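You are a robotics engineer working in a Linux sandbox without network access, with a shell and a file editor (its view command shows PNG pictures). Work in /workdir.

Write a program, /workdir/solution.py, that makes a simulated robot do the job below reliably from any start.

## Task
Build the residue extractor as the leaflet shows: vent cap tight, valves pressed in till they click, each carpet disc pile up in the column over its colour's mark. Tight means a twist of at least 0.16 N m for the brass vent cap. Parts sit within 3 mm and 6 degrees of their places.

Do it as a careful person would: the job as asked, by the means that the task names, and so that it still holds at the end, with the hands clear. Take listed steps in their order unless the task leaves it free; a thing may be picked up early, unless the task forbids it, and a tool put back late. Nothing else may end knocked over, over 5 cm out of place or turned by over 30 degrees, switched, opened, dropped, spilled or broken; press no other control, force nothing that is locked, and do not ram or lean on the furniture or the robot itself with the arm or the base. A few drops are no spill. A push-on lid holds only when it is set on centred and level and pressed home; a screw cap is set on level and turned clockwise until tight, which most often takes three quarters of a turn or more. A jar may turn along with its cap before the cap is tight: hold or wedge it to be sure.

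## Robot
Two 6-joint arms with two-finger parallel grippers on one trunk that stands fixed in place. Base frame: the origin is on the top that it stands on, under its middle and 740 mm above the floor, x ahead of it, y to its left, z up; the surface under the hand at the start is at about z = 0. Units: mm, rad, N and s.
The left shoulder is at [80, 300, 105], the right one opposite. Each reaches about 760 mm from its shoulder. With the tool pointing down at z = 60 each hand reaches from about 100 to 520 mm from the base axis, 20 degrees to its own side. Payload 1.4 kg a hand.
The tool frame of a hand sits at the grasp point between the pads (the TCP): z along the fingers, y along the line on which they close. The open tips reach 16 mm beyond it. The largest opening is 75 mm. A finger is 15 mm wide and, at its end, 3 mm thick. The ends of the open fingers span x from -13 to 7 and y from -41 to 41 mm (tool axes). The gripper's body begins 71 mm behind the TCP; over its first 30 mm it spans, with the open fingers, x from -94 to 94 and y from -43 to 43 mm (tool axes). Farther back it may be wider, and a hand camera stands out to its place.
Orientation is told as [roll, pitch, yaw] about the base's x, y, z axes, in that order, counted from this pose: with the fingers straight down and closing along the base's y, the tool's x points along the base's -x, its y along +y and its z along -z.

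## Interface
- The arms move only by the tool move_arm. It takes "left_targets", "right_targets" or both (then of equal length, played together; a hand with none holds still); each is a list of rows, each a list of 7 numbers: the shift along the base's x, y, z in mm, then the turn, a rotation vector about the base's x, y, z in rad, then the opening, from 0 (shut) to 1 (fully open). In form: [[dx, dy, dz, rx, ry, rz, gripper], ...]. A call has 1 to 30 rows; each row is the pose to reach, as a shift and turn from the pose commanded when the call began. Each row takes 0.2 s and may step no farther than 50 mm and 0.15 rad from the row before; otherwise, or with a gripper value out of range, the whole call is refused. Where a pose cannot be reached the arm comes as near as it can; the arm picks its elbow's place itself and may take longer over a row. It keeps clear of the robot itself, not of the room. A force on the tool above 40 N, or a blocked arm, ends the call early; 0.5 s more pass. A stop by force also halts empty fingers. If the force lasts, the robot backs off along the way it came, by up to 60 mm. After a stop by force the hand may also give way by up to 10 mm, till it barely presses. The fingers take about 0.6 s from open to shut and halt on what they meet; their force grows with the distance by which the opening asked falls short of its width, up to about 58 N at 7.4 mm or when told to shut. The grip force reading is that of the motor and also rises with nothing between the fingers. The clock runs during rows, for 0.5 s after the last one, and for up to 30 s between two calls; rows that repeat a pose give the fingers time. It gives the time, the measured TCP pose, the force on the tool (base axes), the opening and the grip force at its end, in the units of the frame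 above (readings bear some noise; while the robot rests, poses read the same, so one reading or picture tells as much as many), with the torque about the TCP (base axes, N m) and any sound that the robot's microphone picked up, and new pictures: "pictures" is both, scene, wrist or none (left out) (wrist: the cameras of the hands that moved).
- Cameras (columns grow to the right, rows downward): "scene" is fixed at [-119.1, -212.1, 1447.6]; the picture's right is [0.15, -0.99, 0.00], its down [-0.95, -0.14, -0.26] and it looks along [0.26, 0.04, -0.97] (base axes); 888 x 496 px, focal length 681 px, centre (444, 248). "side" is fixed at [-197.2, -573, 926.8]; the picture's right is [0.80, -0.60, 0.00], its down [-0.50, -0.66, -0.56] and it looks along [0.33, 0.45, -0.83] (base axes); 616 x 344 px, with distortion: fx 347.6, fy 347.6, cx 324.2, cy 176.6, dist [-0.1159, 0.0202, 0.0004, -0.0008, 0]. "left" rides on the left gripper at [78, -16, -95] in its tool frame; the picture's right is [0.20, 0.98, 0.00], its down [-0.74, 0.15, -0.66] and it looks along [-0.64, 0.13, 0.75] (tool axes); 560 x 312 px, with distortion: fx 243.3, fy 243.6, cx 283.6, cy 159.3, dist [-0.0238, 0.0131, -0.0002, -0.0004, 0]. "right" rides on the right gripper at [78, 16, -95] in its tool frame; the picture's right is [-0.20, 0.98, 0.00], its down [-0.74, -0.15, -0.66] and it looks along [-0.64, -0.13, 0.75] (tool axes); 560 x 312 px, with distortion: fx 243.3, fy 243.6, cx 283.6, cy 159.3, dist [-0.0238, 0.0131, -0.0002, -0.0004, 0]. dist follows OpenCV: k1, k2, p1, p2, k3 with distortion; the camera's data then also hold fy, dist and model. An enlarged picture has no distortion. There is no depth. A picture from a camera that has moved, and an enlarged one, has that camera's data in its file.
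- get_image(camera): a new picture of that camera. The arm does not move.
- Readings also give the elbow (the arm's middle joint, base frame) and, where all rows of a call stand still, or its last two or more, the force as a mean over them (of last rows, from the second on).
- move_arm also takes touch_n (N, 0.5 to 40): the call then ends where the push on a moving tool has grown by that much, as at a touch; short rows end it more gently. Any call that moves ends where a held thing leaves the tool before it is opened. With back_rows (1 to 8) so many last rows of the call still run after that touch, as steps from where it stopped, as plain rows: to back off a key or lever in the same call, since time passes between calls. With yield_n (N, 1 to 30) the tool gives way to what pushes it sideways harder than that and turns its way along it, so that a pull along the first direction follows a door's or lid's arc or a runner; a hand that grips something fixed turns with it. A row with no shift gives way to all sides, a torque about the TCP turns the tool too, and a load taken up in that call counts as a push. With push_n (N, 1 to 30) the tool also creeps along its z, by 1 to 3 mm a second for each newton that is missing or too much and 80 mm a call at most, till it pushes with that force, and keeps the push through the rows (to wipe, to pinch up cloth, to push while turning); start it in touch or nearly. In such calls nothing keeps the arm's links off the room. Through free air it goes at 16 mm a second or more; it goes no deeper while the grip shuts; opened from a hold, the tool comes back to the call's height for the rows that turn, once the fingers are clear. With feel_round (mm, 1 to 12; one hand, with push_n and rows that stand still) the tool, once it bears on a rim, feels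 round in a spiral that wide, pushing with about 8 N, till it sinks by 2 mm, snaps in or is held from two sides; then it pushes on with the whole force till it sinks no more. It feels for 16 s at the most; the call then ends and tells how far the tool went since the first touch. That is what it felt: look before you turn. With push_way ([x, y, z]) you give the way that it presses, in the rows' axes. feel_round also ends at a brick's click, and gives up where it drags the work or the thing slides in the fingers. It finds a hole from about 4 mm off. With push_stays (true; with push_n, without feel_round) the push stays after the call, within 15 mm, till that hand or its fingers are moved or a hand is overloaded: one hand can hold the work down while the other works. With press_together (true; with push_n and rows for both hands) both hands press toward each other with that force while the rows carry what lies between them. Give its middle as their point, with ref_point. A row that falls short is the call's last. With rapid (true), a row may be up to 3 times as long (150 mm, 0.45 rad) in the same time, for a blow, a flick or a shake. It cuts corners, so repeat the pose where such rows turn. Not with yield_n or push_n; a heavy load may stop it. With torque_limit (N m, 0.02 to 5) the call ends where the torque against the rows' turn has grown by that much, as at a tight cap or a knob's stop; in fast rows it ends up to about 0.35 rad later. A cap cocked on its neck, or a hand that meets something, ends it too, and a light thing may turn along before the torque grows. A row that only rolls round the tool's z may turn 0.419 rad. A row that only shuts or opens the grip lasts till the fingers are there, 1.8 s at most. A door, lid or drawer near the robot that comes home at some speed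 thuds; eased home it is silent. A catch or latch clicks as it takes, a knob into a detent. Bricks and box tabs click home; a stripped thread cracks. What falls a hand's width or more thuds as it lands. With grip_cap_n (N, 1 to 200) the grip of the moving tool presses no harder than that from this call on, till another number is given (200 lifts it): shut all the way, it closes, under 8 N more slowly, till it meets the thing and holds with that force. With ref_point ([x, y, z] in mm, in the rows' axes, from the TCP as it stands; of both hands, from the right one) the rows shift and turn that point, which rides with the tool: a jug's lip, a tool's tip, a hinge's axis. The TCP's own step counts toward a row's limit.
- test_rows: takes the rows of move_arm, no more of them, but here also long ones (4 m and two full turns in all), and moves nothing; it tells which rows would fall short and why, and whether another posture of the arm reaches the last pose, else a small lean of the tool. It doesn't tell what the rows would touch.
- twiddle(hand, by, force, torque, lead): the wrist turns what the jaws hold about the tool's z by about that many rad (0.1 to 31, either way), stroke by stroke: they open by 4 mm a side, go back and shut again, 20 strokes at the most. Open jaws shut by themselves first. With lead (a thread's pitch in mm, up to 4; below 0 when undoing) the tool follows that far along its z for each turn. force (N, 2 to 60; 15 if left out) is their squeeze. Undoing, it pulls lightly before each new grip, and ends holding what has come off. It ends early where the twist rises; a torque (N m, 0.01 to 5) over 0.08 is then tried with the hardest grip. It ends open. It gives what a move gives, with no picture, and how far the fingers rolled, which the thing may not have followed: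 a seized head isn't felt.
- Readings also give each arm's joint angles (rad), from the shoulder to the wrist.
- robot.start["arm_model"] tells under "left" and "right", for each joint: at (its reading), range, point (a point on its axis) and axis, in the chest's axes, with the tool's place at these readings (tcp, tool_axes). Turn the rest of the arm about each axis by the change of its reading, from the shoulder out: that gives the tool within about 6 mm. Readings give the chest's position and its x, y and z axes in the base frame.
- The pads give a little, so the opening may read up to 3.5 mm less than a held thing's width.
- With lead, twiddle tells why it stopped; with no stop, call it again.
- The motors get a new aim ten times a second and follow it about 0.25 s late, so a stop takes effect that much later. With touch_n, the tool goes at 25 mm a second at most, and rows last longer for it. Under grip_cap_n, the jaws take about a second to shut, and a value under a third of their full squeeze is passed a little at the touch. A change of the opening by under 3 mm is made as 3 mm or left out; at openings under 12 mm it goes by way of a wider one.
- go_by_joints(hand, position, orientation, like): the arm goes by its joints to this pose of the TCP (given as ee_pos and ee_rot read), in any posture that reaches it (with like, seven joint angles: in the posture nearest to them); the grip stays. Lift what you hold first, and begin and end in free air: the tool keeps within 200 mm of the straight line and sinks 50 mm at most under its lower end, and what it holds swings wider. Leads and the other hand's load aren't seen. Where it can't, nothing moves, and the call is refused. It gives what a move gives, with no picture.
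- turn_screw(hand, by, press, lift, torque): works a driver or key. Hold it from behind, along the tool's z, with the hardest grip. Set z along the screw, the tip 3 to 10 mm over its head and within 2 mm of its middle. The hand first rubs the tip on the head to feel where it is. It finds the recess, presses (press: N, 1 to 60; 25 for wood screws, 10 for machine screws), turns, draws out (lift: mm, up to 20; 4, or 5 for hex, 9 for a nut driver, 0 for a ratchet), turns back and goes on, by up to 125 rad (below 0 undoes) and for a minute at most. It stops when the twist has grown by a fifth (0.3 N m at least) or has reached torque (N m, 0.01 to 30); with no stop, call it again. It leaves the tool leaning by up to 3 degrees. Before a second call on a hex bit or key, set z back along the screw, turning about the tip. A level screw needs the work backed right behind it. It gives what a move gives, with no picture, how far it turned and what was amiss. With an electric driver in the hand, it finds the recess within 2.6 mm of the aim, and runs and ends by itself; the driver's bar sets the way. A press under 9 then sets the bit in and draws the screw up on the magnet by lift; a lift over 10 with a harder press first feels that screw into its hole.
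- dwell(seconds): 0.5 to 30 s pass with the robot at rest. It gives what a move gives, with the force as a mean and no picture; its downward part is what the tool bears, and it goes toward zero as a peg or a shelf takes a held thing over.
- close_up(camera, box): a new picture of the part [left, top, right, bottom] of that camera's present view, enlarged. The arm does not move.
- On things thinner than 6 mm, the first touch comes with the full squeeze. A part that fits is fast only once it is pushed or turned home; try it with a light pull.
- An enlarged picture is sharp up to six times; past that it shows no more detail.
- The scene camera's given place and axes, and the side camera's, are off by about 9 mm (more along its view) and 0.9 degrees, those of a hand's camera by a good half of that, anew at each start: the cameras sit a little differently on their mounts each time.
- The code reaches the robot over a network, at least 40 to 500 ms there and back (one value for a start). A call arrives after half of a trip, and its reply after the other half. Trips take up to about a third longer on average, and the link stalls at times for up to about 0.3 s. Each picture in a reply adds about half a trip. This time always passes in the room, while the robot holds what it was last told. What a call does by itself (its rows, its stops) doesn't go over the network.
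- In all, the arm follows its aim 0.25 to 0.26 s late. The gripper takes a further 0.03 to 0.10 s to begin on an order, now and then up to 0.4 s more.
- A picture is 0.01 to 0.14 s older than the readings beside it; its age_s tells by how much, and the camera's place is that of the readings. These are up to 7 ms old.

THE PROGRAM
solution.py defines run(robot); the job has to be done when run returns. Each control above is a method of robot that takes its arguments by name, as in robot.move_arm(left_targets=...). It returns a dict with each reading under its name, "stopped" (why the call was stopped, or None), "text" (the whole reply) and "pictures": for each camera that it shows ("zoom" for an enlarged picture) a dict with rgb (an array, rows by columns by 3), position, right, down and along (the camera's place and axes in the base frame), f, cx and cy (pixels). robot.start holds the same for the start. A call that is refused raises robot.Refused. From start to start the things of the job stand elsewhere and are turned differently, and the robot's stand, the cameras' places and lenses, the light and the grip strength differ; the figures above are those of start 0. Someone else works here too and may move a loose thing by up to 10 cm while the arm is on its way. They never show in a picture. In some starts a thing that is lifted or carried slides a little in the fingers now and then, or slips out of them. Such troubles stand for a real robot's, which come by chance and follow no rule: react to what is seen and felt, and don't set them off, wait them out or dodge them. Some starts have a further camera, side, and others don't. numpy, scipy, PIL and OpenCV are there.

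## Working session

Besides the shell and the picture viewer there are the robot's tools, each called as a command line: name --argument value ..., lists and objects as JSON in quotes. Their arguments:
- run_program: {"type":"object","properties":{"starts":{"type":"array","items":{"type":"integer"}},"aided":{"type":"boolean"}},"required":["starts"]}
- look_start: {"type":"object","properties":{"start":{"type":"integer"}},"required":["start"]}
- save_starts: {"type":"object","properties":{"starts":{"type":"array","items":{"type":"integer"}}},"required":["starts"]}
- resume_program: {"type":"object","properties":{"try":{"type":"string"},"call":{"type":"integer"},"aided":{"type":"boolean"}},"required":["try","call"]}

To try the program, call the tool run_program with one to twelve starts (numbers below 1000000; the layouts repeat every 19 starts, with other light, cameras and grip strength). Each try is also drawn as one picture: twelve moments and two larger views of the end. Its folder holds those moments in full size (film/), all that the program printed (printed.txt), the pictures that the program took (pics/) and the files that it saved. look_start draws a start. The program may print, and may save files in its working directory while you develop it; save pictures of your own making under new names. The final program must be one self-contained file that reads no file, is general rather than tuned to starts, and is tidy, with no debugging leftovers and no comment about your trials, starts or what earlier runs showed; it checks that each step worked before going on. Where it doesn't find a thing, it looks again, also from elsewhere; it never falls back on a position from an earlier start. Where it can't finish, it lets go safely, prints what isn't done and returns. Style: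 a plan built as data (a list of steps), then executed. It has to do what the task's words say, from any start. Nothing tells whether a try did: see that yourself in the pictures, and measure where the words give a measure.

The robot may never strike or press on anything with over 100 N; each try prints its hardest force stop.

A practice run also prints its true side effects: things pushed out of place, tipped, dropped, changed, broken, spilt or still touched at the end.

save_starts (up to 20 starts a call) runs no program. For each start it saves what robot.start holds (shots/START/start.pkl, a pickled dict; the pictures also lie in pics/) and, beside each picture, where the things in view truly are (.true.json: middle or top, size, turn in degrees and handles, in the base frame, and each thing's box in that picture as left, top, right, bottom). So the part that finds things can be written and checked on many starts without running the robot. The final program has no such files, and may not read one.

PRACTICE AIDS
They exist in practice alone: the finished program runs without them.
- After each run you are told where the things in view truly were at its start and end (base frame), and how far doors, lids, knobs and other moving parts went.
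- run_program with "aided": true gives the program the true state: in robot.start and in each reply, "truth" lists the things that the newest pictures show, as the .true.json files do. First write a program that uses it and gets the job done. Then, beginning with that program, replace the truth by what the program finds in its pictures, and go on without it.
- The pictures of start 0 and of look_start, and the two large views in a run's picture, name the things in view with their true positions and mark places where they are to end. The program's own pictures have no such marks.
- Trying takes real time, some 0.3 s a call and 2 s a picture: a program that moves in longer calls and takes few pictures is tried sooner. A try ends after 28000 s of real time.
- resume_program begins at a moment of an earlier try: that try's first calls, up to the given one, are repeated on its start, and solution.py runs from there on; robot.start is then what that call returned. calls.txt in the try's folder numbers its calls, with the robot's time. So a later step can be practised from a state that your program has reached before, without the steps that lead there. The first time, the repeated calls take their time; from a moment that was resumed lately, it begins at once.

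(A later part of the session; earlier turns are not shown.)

```bash
cd /workdir/runs; for s in 247 248 249 250; do echo "#### $s"; grep -E "=====|TROUBLE|PICK|BAD|MISSING|SKIP|leant|thud|pop" 026_start$s/out.txt | sed -E 's/ cpu [0-9.]+//; s/ into (its|the) [a-z]+//; s/ (z\[.*\]) lean/ lean/; s/T\[ */[/; s/\]z\[[^]]*\]/]/; s/ cost.*//; s/ +/ /g' | awk '{ if ($3=="=====") {t=$0; next}; print }' | cut -c1-105; done
```

```text
#### 247
[189 262s] BAD yellow carpet disc [401.00 -402.00 10.00] 27 err [-4.3 -2.4 -0.5] 15.15 conf True yellow
[190 262s] PICK right cap@[470,123,8] final lean 40 h 10
[318 503s] PICK right rack@[433,-12,31] final lean 16 h 53
[364 562s] PICK right vial@[126,-425,28] final lean 16 h 45
[458 673s] PICK right vial@[234,-340,28] final lean 16 h 45
[540 732s] PICK right vial@[151,-219,28] final lean 16 h 50
[617 802s] PICK right vial@[134,-100,28] final lean 16 h 45
[679 898s] PICK right lid@[442,-277,20] final lean 8 h 22.50
[731 960s] PICK left valve@[174,-35,10] final lean 56 h 23
[778 1021s] PICK left valve@[153,98,10] final lean 72 h 27
[800 1055s] TROUBLE the left arm did not get where it was sent
[817 1081s] PICK left valve@[266,277,9] final lean 72 h 23
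[822 1091s] TROUBLE the left arm did not get where it was sent
[898 1101s] PICK left valve@[315,65,9] to [400. -143. 9.5] lean 128 h 27
[922 1154s] PICK right valve@[402,-166,9] final lean 56 h 23
[980 1210s] PICK left valve@[266,277,9] to [400. -143. 9.5] lean 128 h 27
[1002 1253s] PICK right valve@[399,-163,9] final lean 56 h 27
[1055 1324s] PICK left valve@[245,34,9] to [472. 52. 9.5] lean 96 h 23
[1064 1339s] TROUBLE the valve is no longer where it was
[1423 1806s] PICK right valve@[244,34,9] to [400. -63. 9.5] lean 88 h 23
[1433 1835s] TROUBLE the valve is no longer where it was
[1741 2242s] PICK left valve@[245,34,9] to [472. 52. 9.5] lean 96 h 23
[1748 2261s] TROUBLE the valve is no longer where it was
[2029 2652s] TROUBLE no valve was found
[2176 2858s] TROUBLE no valve was found
[2176 2858s] SKIPPING set valve 4
[2180 2868s] PICK right column@[94,114,33] final lean 32 h 60.50
[2387 3149s] PICK left column@[219,33,33] final lean 40 h 60.50
#### 248
[92 178s] PICK left cap@[362,323,8] final lean 32 h 10
[279 567s] TROUBLE the cap does not get tight
[418 891s] TROUBLE the cap does not get tight
[565 1226s] TROUBLE the cap does not get tight
[644 1401s] PICK right rack@[407,118,32] final lean 32 h 53
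[678 1453s] PICK left vial@[170,-89,28] final lean 16 h 45
[719 1514s] PICK right vial@[458,-339,28] final lean 16 h 45
[760 1575s] PICK right vial@[288,-275,28] final lean 24 h 45
[800 1642s] PICK right vial@[133,-393,28] final lean 16 h 45
[843 1712s] PICK right lid@[419,-106,20] final lean 16 h 22.50
[892 1776s] PICK right valve@[239,112,10] final lean 56 h 23
[974 1847s] PICK right valve@[91,46,10] final lean 80 h 27
[1200 1925s] PICK left valve@[147,17,10] to [183. 100. 9.5] lean 96 h 23
[1233 2025s] PICK left valve@[196,111,10] final lean 56 h 23
[1284 2084s] PICK left valve@[159,271,9] final lean 72 h 27
[1311 2136s] TROUBLE the left arm did not get where it was sent
[1333 2167s] PICK left valve@[57,109,10] final lean 56 h 23
[1356 2207s] TROUBLE the left arm did not get where it was sent
[1379 2243s] PICK right valve@[196,94,10] final lean 48 h 23
[1427 2303s] PICK left column@[288,348,33] final lean 40 h 60.50
[1509 2415s] PICK right column@[431,43,32] final lean 40 h 60.50
[1542 2468s] PICK right column@[155,201,33] final lean 32 h 60.50
[1586 2530s] PICK left column@[377,257,39] final lean 32 h 60.50
[1623 2585s] PICK right disc@[450,-430,6] final lean 24 h 10
[1727 2639s] PICK right disc@[133,-161,6] final lean 24 h 10
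[1864 2754s] PICK right disc@[144,-346,6] final lean 32 h 10
[1950 2876s] TROUBLE the disc would not go in
[2028 2923s] PICK left disc@[161,-164,6] final lean 24 h 10
[2073 2999s] PICK right disc@[433,-238,6] final lean 24 h 10
#### 249
[259 357s] BAD white extractor lid [237.00 -538.00 21.00] 0 err [-6.4 -4.9 -0.4] 0.06 conf True 
[259 357s] BAD blue carpet disc [186.00 -720.00 7.00] 0 err [-8. -5. -0.9] 0.34 conf True blue
[259 357s] BAD yellow carpet disc [362.00 -465.00 7.00] 0 err [79.4 42.7 -1.1] 0.26 conf True green
[259 357s] BAD collecting vial [98.00 -640.00 28.00] 0 err [-7.6 -3.6 0. ] 0.05 conf False 
[259 357s] BAD red carpet disc [487.00 -557.00 7.00] 0 err [-5.6 -5.9 -1. ] 0.40 conf True red
[259 357s] BAD collecting vial [276.00 -683.00 28.00] 0 err [-7.6 -5.4 -0. ] 0.65 conf True 
[259 357s] BAD green carpet disc [446.00 -417.00 7.00] 0 err [-4.6 -5.3 -1.1] 0.26 conf True green
[259 357s] BAD teal flow valve [199.00 -72.00 11.00] 96 err [-2.4 -2. 0.7] 94.25 conf True 
[259 357s] PICK right cap@[251,81,8] final lean 8 h 10
[368 562s] PICK right rack@[406,-242,31] final lean 16 h 53
[400 609s] PICK right vial@[267,-689,28] final lean 16 h 45
[449 673s] PICK right vial@[183,-313,28] final lean 8 h 45
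[490 736s] PICK right vial@[89,-644,28] final lean 8 h 45
[648 798s] PICK right vial@[117,-237,28] to [280. -160. 0.] lean 24 h 45
[668 862s] PICK right vial@[279,-161,28] final lean 16 h 45
[732 943s] PICK right lid@[230,-543,21] final lean 0 h 22.50
[807 1000s] PICK right valve@[542,-88,9] final lean 48 h 27
[880 1074s] PICK right valve@[107,40,10] final lean 80 h 27
[1055 1151s] PICK left column@[137,-135,33] to [146.8 140. 6.8] lean 56 h 60.50
[1208 1222s] PICK right valve@[197,-147,9] to [400. -317. 9.5] lean 96 h 23
[1254 1292s] PICK right valve@[401,-300,9] final lean 56 h 23
[1328 1353s] PICK right valve@[196,-74,12] final lean 72 h 27
[1400 1465s] PICK right column@[136,-24,33] final lean 32 h 60.50
[1460 1541s] PICK left column@[314,69,33] final lean 64 h 60.50
[1564 1646s] TROUBLE the left arm cannot keep to a straight line
[1584 1666s] PICK right column@[478,18,32] final lean 48 h 60.50
[1621 1720s] PICK right column@[176,126,11] final lean 48 h 60.50
[1660 1780s] PICK right disc@[176,-725,6] final lean 24 h 10
[1734 1884s] PICK right disc@[355,-471,6] final lean 24 h 10
[1742 1894s] TROUBLE the disc is no longer where it was
[1756 1916s] PICK right disc@[355,-471,6] final lean 32 h 10
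[1796 1977s] PICK right disc@[479,-564,6] final lean 24 h 10
[1806 1993s] TROUBLE the disc is no longer where it was
[1819 2013s] PICK right disc@[458,-497,6] final lean 24 h 10
[1849 2054s] PICK right disc@[439,-423,6] final lean 24 h 10
#### 250
[129 187s] BAD white extractor lid [425.00 -286.00 21.00] 0 err [-4.7 -7.3 -0.5] 0.02 conf True 
[129 187s] BAD collecting vial [508.00 -495.00 28.00] 0 err [-7.5 -8.7 -0. ] 0.64 conf True 
[129 187s] BAD blue carpet disc [410.00 -442.00 7.00] 180 err [-6.6 -8.1 -0. ] 0.64 conf True dark
[129 187s] BAD collecting vial [121.00 -144.00 28.00] 0 err [-6. -1.9 0. ] 0.08 conf True 
[129 187s] BAD filter column [450.00 74.00 34.00] 0 err [-0.7 -5.8 -1.5] 0.39 conf True 
[129 187s] BAD yellow carpet disc [161.00 -423.00 7.00] 0 err [-7.6 -5.2 -1. ] 0.15 conf True yellow
[129 187s] BAD collecting vial [503.00 -447.00 28.00] 0 err [-6.2 -9. 0. ] 0.47 conf True 
[129 187s] BAD red carpet disc [147.00 -471.00 7.00] 0 err [-8. -5.9 -1. ] 0.14 conf True red
[129 187s] BAD collecting vial [444.00 -122.00 28.00] 0 err [-3.1 -6.7 -0.1] 0.19 conf True 
[129 187s] BAD green carpet disc [202.00 -393.00 7.00] 0 err [-6.8 -5.5 -1. ] 0.19 conf True green
[129 187s] PICK left cap@[493,200,8] final lean 48 h 10
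[252 283s] TROUBLE the cap would not go in
[279 309s] PICK right cap@[161,-81,8] final lean 16 h 10
[381 485s] PICK right rack@[377,-38,32] final lean 16 h 53
[388 492s] TROUBLE the rack is no longer where it was
[399 516s] PICK left rack@[376,-38,32] final lean 32 h 53
[438 569s] PICK right vial@[495,-458,28] final lean 16 h 45
[480 624s] PICK right vial@[115,-147,28] final lean 16 h 45
[521 677s] PICK right vial@[440,-131,28] final lean 16 h 50
[559 730s] PICK right vial@[498,-506,28] final lean 16 h 45
[612 802s] PICK right lid@[418,-296,20] final lean 8 h 22.50
[647 852s] PICK right valve@[279,63,10] final lean 64 h 27
[690 914s] PICK left valve@[450,-18,9] final lean 88 h 27
[773 1006s] PICK left valve@[310,253,9] final lean 72 h 27
[994 1077s] PICK left valve@[135,199,10] to [157. -120. 9.5] lean 96 h 27
[1008 1121s] TROUBLE the fingers have missed the valve
[1116 1130s] PICK right valve@[135,211,10] to [400. -317. 9.5] lean 96 h 23
[1121 1152s] TROUBLE the right arm did not get where it was sent
[1187 1162s] PICK left valve@[135,211,10] to [157. -120. 9.5] lean 88 h 23
[1233 1199s] PICK right valve@[140,-116,10] final lean 80 h 27
[1279 1271s] PICK right column@[452,64,32] final lean 32 h 60.50
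[1324 1320s] PICK left column@[84,-4,33] final lean 40 h 60.50
[1389 1391s] PICK right column@[213,113,43] final lean 32 h 60.50
[1440 1454s] PICK left column@[236,275,33] final lean 32 h 60.50
[1602 1507s] PICK right disc@[399,-454,7] to [400. -165.9 11.6] lean 136 h 2.50
[1621 1556s] PICK right disc@[402,-160,10] final lean 88 h 7
[1633 1577s] TROUBLE no free path for the right arm
[1675 1598s] PICK left disc@[402,-161,10] final lean 56 h 10
[1757 1678s] TROUBLE the left arm cannot keep to a straight line
[1772 1704s] PICK right disc@[286,-177,198] final lean 32 h 10
[1781 1724s] TROUBLE the fingers did not close on the disc as they should
[1796 1746s] PICK left disc@[286,-177,198] final lean 48 h 10
[1811 1777s] TROUBLE the fingers did not close on the disc as they should
[1811 1777s] SKIPPING put the blue disc
[1854 1788s] PICK right disc@[149,-430,6] final lean 24 h 10
[1911 1841s] PICK right disc@[134,-479,6] final lean 24 h 10
[1968 1904s] PICK right disc@[191,-401,6] final lean 24 h 10
```

```bash
cd /workdir; wc -l src/*; ls runs | tail -12; cat src/p1_geometry.py src/p2_shapes.py src/p3_parts.py
```

```text
   294 src/p10_scout.py
   288 src/p11_carry.py
   167 src/p12_work.py
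   353 src/p13_fit.py
    91 src/p14_plan.py
   171 src/p1_geometry.py
   219 src/p2_shapes.py
   127 src/p3_parts.py
   390 src/p4_vision.py
    93 src/p5_body.py
   142 src/p6_search.py
   243 src/p7_hand.py
   128 src/p8_planner.py
   221 src/p9_cell.py
  2927 total
024_start239
024_start242
024_start245
025_start0
026_start247
026_start248
026_start249
026_start250
026_start252
026_start253
026_start254
026_start255
"""Builds the residue extractor with two soft-jointed arms.

Every part has a wire-and-solid model. Fitting those models to the edges in
the pictures feeds one Kalman filter, which holds the poses of the parts, of
the cameras and the errors of the joint readings. The job is a list of steps;
for each of them a grasp and a path are searched in that picture of the table,
and the hand camera steers the last millimetres and checks the outcome.
Lengths are in mm, angles in rad, poses are 4 x 4 matrices in the base frame.
"""
import itertools
import math
import re
from contextlib import contextmanager, suppress
from copy import copy
from dataclasses import dataclass, replace
from functools import cached_property, lru_cache, partial
from types import SimpleNamespace

import cv2
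import numpy as np
from scipy.linalg import eigh
from scipy.spatial import ConvexHull
from scipy.spatial.transform import Rotation

norm = np.linalg.norm
UP = np.array([0.0, 0.0, 1.0])


# ---------------------------------------------------------------- geometry

def frame(place=(0, 0, 0), axes=None):
    pose = np.eye(4)
    pose[:3, 3] = place
    if axes is not None:
        pose[:3, :3] = axes
    return pose


def turn(axis, angle):
    """The pose that turns about x, y or z (axis 0, 1 or 2)."""
    pose, i, j = np.eye(4), (axis + 1) % 3, (axis + 2) % 3
    pose[i, i] = pose[j, j] = math.cos(angle)
    pose[j, i] = math.sin(angle)
    pose[i, j] = -pose[j, i]
    return pose


def inverse(pose):
    return frame(-pose[:3, :3].T @ pose[:3, 3], pose[:3, :3].T)


def carry(pose, points):
    return np.asarray(points, float) @ pose[:3, :3].T + pose[:3, 3]


def shifted(pose, offset):
    return frame(offset) @ pose


def unit(vector):
    return np.asarray(vector, float) / (norm(vector) + 1e-12)


def rotation(vector):
    return cv2.Rodrigues(np.array(vector, float))[0]


def rotation_vector(axes):
    return Rotation.from_matrix(axes).as_rotvec()


def swing(start, end):
    """The smallest rotation that takes one direction to another."""
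    axis = np.cross(start, end)
    angle = math.atan2(norm(axis), np.dot(start, end))
    if norm(axis) < 1e-9:
        axis = np.cross(start, [0.6, 0.8, 0.01])
    return rotation(unit(axis) * angle)


def angle_between(a, b):
    return math.atan2(norm(np.cross(a, b)), np.dot(a, b))


def nudged(pose, twist, pivot):
    """The pose turned by twist[3:] about the pivot and shifted by twist[:3]."""
    axes = rotation(twist[3:])
    return frame(pivot + twist[:3] - axes @ pivot, axes) @ pose


def twist_between(start, end, pivot):
    """The twist about the pivot that nudges one pose into the other."""
    move = end @ inverse(start)
    return np.r_[carry(move, pivot) - pivot, rotation_vector(move[:3, :3])]


def cross_matrix(v):
    return np.array([[0, -v[2], v[1]], [v[2], 0, -v[0]], [-v[1], v[0], 0]])


def spaced(start, end, step):
    """Evenly spaced points after start, up to and including end."""
    start, end = np.asarray(start, float), np.asarray(end, float)
    count = max(1, math.ceil(np.max(np.abs(end - start) / step)))
    return start + (end - start) * np.arange(1, count + 1)[:, None] / count


# -------------------------------------------------------------- kinematics

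SIDES = {"left": 1, "right": -1}
FINGERS_DOWN = np.diag([-1.0, 1.0, -1.0])
JOINT_AXES = (2, 1, 1, 1, 0, 2)
LINKS = ((20, 0, 0), (0, 0, 264), (-60, 0, 245), (0, 0, 74), (0, 0, 0), (44, 0, 166.3))
JOINT_LOW = np.array([-2.583, -1.535, 0.035, -1.535, -1.535, -2.059])
JOINT_HIGH = np.array([2.583, 2.059, 3.054, 1.535, 1.535, 2.059])


def arm_root(side):
    return np.array([60.0, 300.0 * side, 105.0])


def joint_frames(side, joints):
    """The frame after each of the six joints, then that of the tool."""
    pose, frames = frame(arm_root(side)), []
    for axis, angle, link in zip(JOINT_AXES, joints, LINKS):
        pose = pose @ turn(axis, angle)
        frames.append(pose)
        pose = pose @ frame(link)
    return frames + [pose]


def tool_pose(side, joints):
    return joint_frames(side, joints)[-1]


def joint_twists(side, joints, point):
    """How a point on the tool shifts and turns with each joint (6 x 6)."""
    frames = np.array(joint_frames(side, joints)[:6])
    axes = frames[range(6), :3, JOINT_AXES]
    return np.c_[np.cross(axes, point - frames[:, :3, 3]), axes].T


def solve_joints(side, poses):
    """Joint angles for one tool pose or an array of them; NaN out of reach."""
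    axes = poses[..., :3, :3]
    wrist = poses[..., :3, 3] - axes @ LINKS[5] - arm_root(side)
    swivel = np.arctan2(wrist[..., 1], wrist[..., 0])
    cos, sin = np.cos(swivel)[..., None], np.sin(swivel)[..., None]
    ahead = cos * axes[..., 0, :] + sin * axes[..., 1, :]
    across = cos * axes[..., 1, :] - sin * axes[..., 0, :]
    pitch = (np.arctan2(ahead[..., 2], axes[..., 2, 2]) + 0.5) % (2 * np.pi) - 0.5
    out = np.hypot(wrist[..., 0], wrist[..., 1]) - LINKS[0][0] - LINKS[3][2] * np.sin(pitch)
    high = wrist[..., 2] - LINKS[3][2] * np.cos(pitch)
    upper, fore = LINKS[1][2], norm(LINKS[2])
    with np.errstate(invalid="ignore"):
        bend = np.arccos((out ** 2 + high ** 2 - upper ** 2 - fore ** 2) / (2 * upper * fore))
    shoulder = np.arctan2(out, high) - np.arctan2(fore * np.sin(bend), upper + fore * np.cos(bend))
    elbow = bend - math.atan2(LINKS[2][0], LINKS[2][2])
    return np.stack([swivel, shoulder, elbow, pitch - shoulder - elbow,
                     -np.arcsin(np.clip(across[..., 2], -1, 1)),
                     np.arctan2(across[..., 0], across[..., 1])], axis=-1)


def within_stops(joints):
    return np.clip(joints, JOINT_LOW + 0.004, JOINT_HIGH - 0.004)


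def joint_room(joints):
    """How far the joints are from their nearest stop; negative beyond it."""
    room = np.minimum(joints - JOINT_LOW, JOINT_HIGH - joints).min(axis=-1)
    return np.nan_to_num(room, nan=-1.0)
# ------------------------------------------------------------------ shapes

FACES = 18
EDGE_STEP, SOLE = 0.4, 1.2


def carry_balls(pose, balls):
    return np.c_[carry(pose, balls[:, :3]), balls[:, 3]]


def circle(radius, z):
    """Points around the z axis, and the directions along them."""
    angle = np.arange(0, 2 * np.pi, EDGE_STEP / radius)
    cos, sin, zero = np.cos(angle), np.sin(angle), 0 * angle
    return np.c_[radius * cos, radius * sin, z + zero, -sin, cos, zero]


class Solids:
    """Convex solids, each as its faces' planes and a ball around it."""

    def __init__(self, planes, balls, opaque):
        self.planes, self.balls, self.opaque = planes, balls, opaque

    @staticmethod
    def hull(corners, opaque=True):
        corners = np.asarray(corners, float)
        normals = np.unique(ConvexHull(corners).equations[:, :3].round(4) + 0.0, axis=0)
        bevels = [unit(a + b) for a, b in itertools.combinations(normals, 2) if abs(a @ b) < 0.8]
        normals = np.vstack([normals, *bevels])[:FACES]
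        planes = np.c_[normals, -(corners @ normals.T).max(0)]
        middle = (corners.min(0) + corners.max(0)) / 2
        ball = np.r_[middle, norm(corners - middle, axis=1).max()]
        return Solids(np.resize(planes, (1, FACES, 4)), ball[None], np.array([opaque]))

    @staticmethod
    def join(groups):
        empty = Solids(np.zeros((0, FACES, 4)), np.zeros((0, 4)), np.zeros(0, bool))
        fields = [(g.planes, g.balls, g.opaque) for g in [empty, *groups]]
        return Solids(*map(np.concatenate, zip(*fields)))

    def pick(self, mask):
        return Solids(self.planes[mask], self.balls[mask], self.opaque[mask])

    def moved(self, pose):
        return Solids(self.planes @ inverse(pose), carry_balls(pose, self.balls), self.opaque)

    def grown(self, by):
        return Solids(self.planes - [0, 0, 0, by], self.balls + [0, 0, 0, by], self.opaque)

    def heights(self, points):
        """The height of each point over each face: faces x solids x points."""
        planes = self.planes.transpose(1, 0, 2).reshape(-1, 4).astype(np.float32)
        heights = planes[:, :3] @ points.T.astype(np.float32) + planes[:, 3:]
        return heights.reshape(FACES, -1, len(points))

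    def clearance(self, balls, limit=40.0):
        """The least distance from a cluster of balls to the solids, up to a limit."""
        low = (balls[:, :3] - balls[:, 3:]).min(0)
        high = (balls[:, :3] + balls[:, 3:]).max(0)
        centres = self.balls[:, :3]
        near = norm(centres - np.clip(centres, low, high), axis=1) < self.balls[:, 3] + limit
        if not near.any():
            return limit
        return min(limit, float((self.pick(near).heights(balls[:, :3]).max(0) - balls[:, 3]).min()))

    def hide(self, points, eye):
        """Which of the points the opaque solids hide from the eye."""
        if not len(points):
            return np.zeros(0, bool)
        middle = points.mean(0)
        reach, sight = norm(points - middle, axis=1).max(), eye - middle
        along = np.clip((self.balls[:, :3] - middle) @ sight / (sight @ sight), 0, 1)
        apart = norm(self.balls[:, :3] - middle - along[:, None] * sight, axis=1)
        near = self.pick(self.opaque & (apart < self.balls[:, 3] + reach * (1 - along)))
        if not len(near.balls):
            return np.zeros(len(points), bool)
        start = near.heights(points)
        fall = start - near.heights(eye[None]) + np.float32(1e-7)
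        crossing = start / fall
        enter = np.where(fall > 0, crossing, 0).max(0)
        leave = np.where(fall < 0, crossing, 1).min(0)
        return (np.maximum(enter, 0) < np.minimum(leave, 1)).any(0)


NOTHING = Solids.join([])


class Shape:
    """A rigid thing: the edges and colours that show in pictures, and its solid bulk.
    A rough one is smooth only at scales coarser than its roughness, and is told by its colours."""

    def __init__(self, roughness=0.0):
        self.roughness = roughness
        self.curves, self.flanks, self.rims, self.patches = [], [], [], []
        self.pieces, self.corners = [], []

    def line(self, *corners):
        for start, end in zip(corners, corners[1:]):
            points = spaced(start, end, EDGE_STEP)
            way = np.broadcast_to(unit(np.subtract(end, start)), points.shape)
            self.curves.append(np.c_[points - way * EDGE_STEP / 2, way])
        return self

    def rectangle(self, xs, ys, z):
        return self.line(*[(xs[i], ys[j], z) for i, j in ((0, 0), (1, 0), (1, 1), (0, 1), (0, 0))])

    def rings(self, *rings, at=(0, 0)):
        self.curves += [circle(radius, z) + np.r_[at, 0, 0, 0, 0] for radius, z in rings]
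        return self

    def rim(self, radius, z, facing):
        """The edge of a face that looks up (1) or down (-1); it shows only as part of the outline."""
        self.rims.append((circle(radius, z), facing))
        return self

    def bulk(self, corners, opaque=True):
        self.pieces.append(Solids.hull(corners, opaque))
        self.corners += list(corners)
        return self

    def box(self, xs, ys, zs, opaque=True):
        return self.bulk(list(itertools.product(xs, ys, zs)), opaque)

    def frame_of_box(self, xs, ys, zs):
        for x, y in itertools.product(xs, ys):
            self.line((x, y, zs[0]), (x, y, zs[1]))
        return self.rectangle(xs, ys, zs[0]).rectangle(xs, ys, zs[1])

    def block(self, xs, ys, zs):
        """A box with its edges; where it stands on the table, the lowest ones show a little above it."""
        return self.frame_of_box(xs, ys, (zs[0] or SOLE, zs[1])).box(xs, ys, zs)

    def turned(self, *profile, at=(0, 0), opaque=True):
        """A body of revolution about z; the profile lists (radius, z) upwards."""
        angle = np.arange(16) * np.pi / 8
        for low, high in zip(profile, profile[1:]):
            if high[1] > low[1]:
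                self.flanks.append((*at, *low, *high))
                self.bulk([(at[0] + r * math.cos(a), at[1] + r * math.sin(a), z)
                           for r, z in (low, high) for a in angle], opaque)
        return self

    def round_patch(self, tints, *rings, facing=0):
        """A coloured band of rings (radius, z) that faces up (1), down (-1) or outward."""
        ways = [np.array([math.cos(a), math.sin(a), 0]) for a in np.arange(0, 2 * np.pi, 0.25)]
        spots = [np.r_[way * r + UP * z, UP * facing if facing else way] for r, z in rings for way in ways]
        self.patches.append((np.array(spots), tints))
        return self

    def flat_patch(self, tints, xs, ys, z, plane=np.eye(4)):
        points = carry(plane, [(x, y, z) for x in np.linspace(*xs, 7) for y in np.linspace(*ys, 5)])
        self.patches.append((np.c_[points, np.tile(plane[:3, 2], (len(points), 1))], tints))
        return self

    @cached_property
    def solids(self):
        return Solids.join(self.pieces)

    @cached_property
    def wires(self):
        return np.vstack(self.curves)

    @cached_property
    def skeleton(self):
        return np.vstack([self.wires] + [rim for rim, _ in self.rims])[:, :3]

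    @cached_property
    def balls(self):
        """Points spread over the outside, for keeping clear when it is carried."""
        points = np.vstack([self.edges(np.array(eye), 2.0)[0] for eye in ((1e4, 0, 0), (0, 1e4, 0))] + [self.skeleton])
        cells = np.unique(np.floor(points / (3 + self.radius / 12)), axis=0, return_index=True)[1]
        return np.c_[points[cells], np.full(len(cells), 0.5)]

    @cached_property
    def middle(self):
        return (self.skeleton.min(0) + self.skeleton.max(0)) / 2

    @cached_property
    def radius(self):
        return norm(self.skeleton - self.middle, axis=1).max()

    def edges(self, eye, step):
        """Points and directions of the wires and of the outline as seen from the eye."""
        skip = max(1, round(step / EDGE_STEP))
        found = [self.wires[::skip]]
        for rim, facing in self.rims:
            sights = eye - rim[:, :3]
            found.append(rim[(sights[:, 2] * facing > 0) != ((sights * rim[:, :3])[:, :2].sum(1) > 0)][::skip])
        for x, y, r0, z0, r1, z1 in self.flanks:
            reach = r0 + (r1 - r0) * (eye[2] - z0) / (z1 - z0)
            cos = reach / (math.hypot(eye[0] - x, eye[1] - y) + 1e-9)
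            if abs(cos) > 0.98:
                continue
            count = max(2, round((z1 - z0) / max(step, EDGE_STEP)))
            along = (np.arange(count)[:, None] + 0.5) / count
            for sign in (-1, 1):
                angle = math.atan2(eye[1] - y, eye[0] - x) + sign * math.acos(cos)
                out = np.array([math.cos(angle), math.sin(angle), 0])
                way = out * (r1 - r0) + UP * (z1 - z0)
                points = (x, y, z0) + out * r0 + along * way
                found.append(np.c_[points, np.broadcast_to(unit(way), points.shape)])
        found = np.vstack(found)
        return found[:, :3], found[:, 3:]


class Group:
    """Several things taken as one rigid shape, in the frame of the first."""

    radius, roughness = 200.0, 0.0

    def __init__(self, things):
        self.members = [(thing.shape, inverse(things[0].pose) @ thing.pose) for thing in things]
        self.solids = Solids.join([shape.solids.moved(pose) for shape, pose in self.members])
        self.middle = np.mean([carry(pose, shape.middle) for shape, pose in self.members], axis=0)

    def edges(self, eye, step):
        found = [(pose, *shape.edges(carry(inverse(pose), eye), step)) for shape, pose in self.members]
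        return (np.vstack([carry(pose, points) for pose, points, _ in found]),
                np.vstack([ways @ pose[:3, :3].T for pose, _, ways in found]))
# ------------------------------------------------------------------- parts
# A part's frame lies in the middle of its underside, z up as it is installed.

STATIONS = (-60, -20, 20, 60)
SLAB, DECK = 7.9, 16.2
TANK_RIM = 88.0
STUB = (140.0, 0.0, 92.7)
RACK_FLOOR, RACK_RIM = 3.7, 25.7
LID_LIP, LID_PLATE, LID_RIDGE, PORT_TOP = 7.9, 13.9, 28.2, 41.0
VALVE_SPIGOT, VALVE_TOP = 11.0, 34.0
CUP_FLOOR, CUP_RIM = 58.1, 67.0

TINTS = {"blue": (0.58, 0.66, 1), "yellow": (1, 0.81, 0.38), "red": (1, 0.48, 0.46), "green": (0.75, 1, 0.71),
         "teal": (0.4, 0.98, 1), "tan": (1, 0.86, 0.65), "orange": (1, 0.46, 0.2), "grey": (1, 1, 1)}
PILES = ("blue", "yellow", "red", "green")
NEUTRAL = ("white", "grey", "dark")


def base_shape():
    shape = Shape().block((-104, 165), (-67.5, 43.3), (0, DECK))
    shape.block((96.2, 158), (-19.4, 19.4), (DECK, 50.5)).box((105, 150), (-38, -19), (DECK, 57.3))
    shape.frame_of_box((-96, 96), (-37, 37), (DECK, TANK_RIM))
    shape.rectangle((-90, 90), (-31, 31), TANK_RIM)
    for sign in (-1, 1):
        shape.box((-96, 96), (31 * sign, 37 * sign), (DECK, TANK_RIM), opaque=False)
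        shape.box((90 * sign, 96 * sign), (-37, 37), (DECK, TANK_RIM), opaque=False)
    for x in STATIONS:
        shape.rectangle((x - 13.1, x + 13.1), (-62.1, -43.9), DECK)
        shape.flat_patch(tuple(TINTS) + NEUTRAL, (x - 9, x + 9), (-59, -48), DECK)
    shape.flat_patch(("dark", "grey"), (85, 160), (-64, -46), DECK)
    return shape.turned((6.6, 50.5), (6.6, 81.3), (3.8, 81.3), (3.8, STUB[2]), at=STUB[:2])


def rack_shape():
    shape = Shape().block((-88.9, 88.9), (-29.8, 29.8), (0, RACK_FLOOR))
    shape.block((-2.8, 2.8), (-13.4, 13.4), (RACK_FLOOR, 62))
    for x in STATIONS:
        shape.turned((14.7, RACK_FLOOR), (14.7, RACK_RIM), at=(x, 0))
        shape.rings((14.7, RACK_FLOOR), (14.3, RACK_RIM), (11.4, RACK_RIM), at=(x, 0))
    return shape.flat_patch(("orange", "red"), (-82, 82), (-24, 24), RACK_FLOOR)


def lid_shape():
    shape = Shape().block((-95.9, 95.9), (-36.9, 36.9), (LID_LIP, LID_PLATE))
    shape.block((-83.4, 83.4), (-13.8, 13.8), (LID_PLATE, LID_RIDGE))
    shape.box((-89, 89), (-30, 30), (0, LID_LIP)).rectangle((-89, 89), (-30, 30), 0)
    for x in STATIONS:
        shape.turned((7.8, LID_RIDGE), (7.8, PORT_TOP), at=(x, 0))
        shape.rings((7.8, LID_RIDGE), (7.7, PORT_TOP - 0.3), (5.3, PORT_TOP), at=(x, 0))
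    return shape.flat_patch(("white",), (-90, 90), (-31, 31), LID_PLATE)


def valve_shape():
    shape = Shape().turned((3.9, 1.5), (3.9, VALVE_SPIGOT), (9.4, VALVE_SPIGOT), (9.5, VALVE_TOP))
    shape.round_patch(("teal",), (9.5, 15), (9.5, 22), (9.5, 29))
    shape.round_patch(("teal",), (7, VALVE_TOP), facing=1).round_patch(("teal",), (7, VALVE_SPIGOT), facing=-1)
    return shape.rings((2.6, 0), (9.4, VALVE_SPIGOT), (9.6, 19), (9.5, VALVE_TOP), (4.9, VALVE_TOP))


def column_shape():
    shape = Shape().turned((3.4, 1), (3.4, 13), (9.5, 19), (9.5, 47.4), (14.4, 54.6), (14.4, CUP_RIM))
    shape.round_patch(("tan",), (9.5, 26), (9.5, 33)).round_patch(NEUTRAL, (14.4, 59), (14.4, 63))
    shape.round_patch(("white", "grey"), (12.8, CUP_RIM), facing=1)
    return shape.rings((3, 0), (9.5, 21.3), (9.5, 37.5), (14.4, CUP_FLOOR), (14.4, CUP_RIM), (11.2, CUP_RIM))


def vial_shape():
    shape = Shape().turned((11, 0), (11, 36.4), opaque=False).turned((11, 36.4), (11, 47.5))
    shape.turned((11, 47.5), (11, 56), opaque=False)
    shape.round_patch(NEUTRAL, (11, 12), (11, 24), (11, 42)).round_patch(NEUTRAL, (4, 56), (8, 56), facing=1)
    return shape.rings((11, 0), (11, 36.4), (11, 47.5), (11, 56))


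def disc_shape():
    shape = Shape(0.65).turned((10.5, 0), (10.5, 3), (9.7, 3), (9.7, 12)).box((-6, 6), (-6, 6), (12, 13), opaque=False)
    shape.round_patch(PILES, (3, 12), (6.5, 12), facing=1)
    shape.round_patch(PILES + ("tan", "dark"), (9.7, 6), (9.7, 9.5))
    shape.round_patch(("tan",), (3, 0), (7, 0), facing=-1)
    return shape.rings((9.7, 3)).rim(10.5, 0, -1).rim(10.5, 3, 1).rim(9.4, 12, 1)


def cap_shape():
    shape = Shape().turned((13.7, 0), (13.6, 16.6))
    brass = ("yellow", "tan", "orange")
    shape.round_patch(brass, (6, 16.6), (11, 16.6), facing=1).round_patch(brass, (13.7, 4), (13.7, 10))
    shape.round_patch(brass, (9, 0), (12, 0), facing=-1)
    return shape.rings((13.7, 0), (13.7, 12.9), (13.5, 16.6), (10.5, 0), (5, 0))


def plate_shape():
    shape = Shape().block((-102.6, 102.6), (-50.2, 50.2), (0, SLAB))
    for at in itertools.product((-81, -27, 27, 81), (-28.2, 28.2)):
        shape.turned((8.8, SLAB), (8.8, 20.9), at=at).rings((8.8, 20.9), (4.4, 20.9), at=at)
    return shape.flat_patch(("dark",), (-95, 95), (-12, 12), SLAB)


def strip_shape():
    shape = Shape().block((-102.6, 102.6), (-22.4, 22.4), (0, SLAB))
    for x in (-81, -27, 27, 81):
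        shape.turned((7.9, SLAB), (7.9, 16.5), at=(x, 0)).rings((7.9, 16.5), at=(x, 0))
    return shape.flat_patch(("dark", "grey"), (-96, 96), (-17, 17), SLAB)


def leaflet_shape():
    """A board that leans back from its lower edge, with all that may be behind it."""
    board, shape = turn(1, -np.pi / 3), Shape()
    for corners in ([(300, 214), (0, 214), (0, -214), (300, -214)], [(96, 203), (96, -203)], [(7, 0), (272, 0)],
                    [(184, 203), (184, -203)], [(11, -17), (11, -184), (80, -184), (80, -17), (11, -17)]):
        shape.line(*carry(board, [(v, u, 0) for v, u in corners]))
    shape.flat_patch(("white", "grey", "tan"), (15, 85), (150, 195), 0, board)
    shape.flat_patch(("dark",), (14, 34), (-178, -150), 0, board)
    return shape.bulk([(x, y, z) for x, z in ((1, 0), (153, 264), (165, 264), (165, 0)) for y in (-215, 215)])


def foot_shape():
    shape = Shape().box((-35, 35), (-100, 100), (0, 2)).line((35, -92, 1), (35, 92, 1))
    for sign in (-1, 1):
        shape.line((-28, 100 * sign, 1), (27, 100 * sign, 1))
    for at in itertools.product((-20, 20), (-90, -50, 50, 90)):
        shape.rings((2.8, 2), at=at)
    return shape


SHAPES = {"base": base_shape(), "rack": rack_shape(), "lid": lid_shape(), "valve": valve_shape(),
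          "column": column_shape(), "vial": vial_shape(), "disc": disc_shape(), "cap": cap_shape(),
          "plate": plate_shape(), "strip": strip_shape(), "leaflet": leaflet_shape(),
          "foot": foot_shape()}
```

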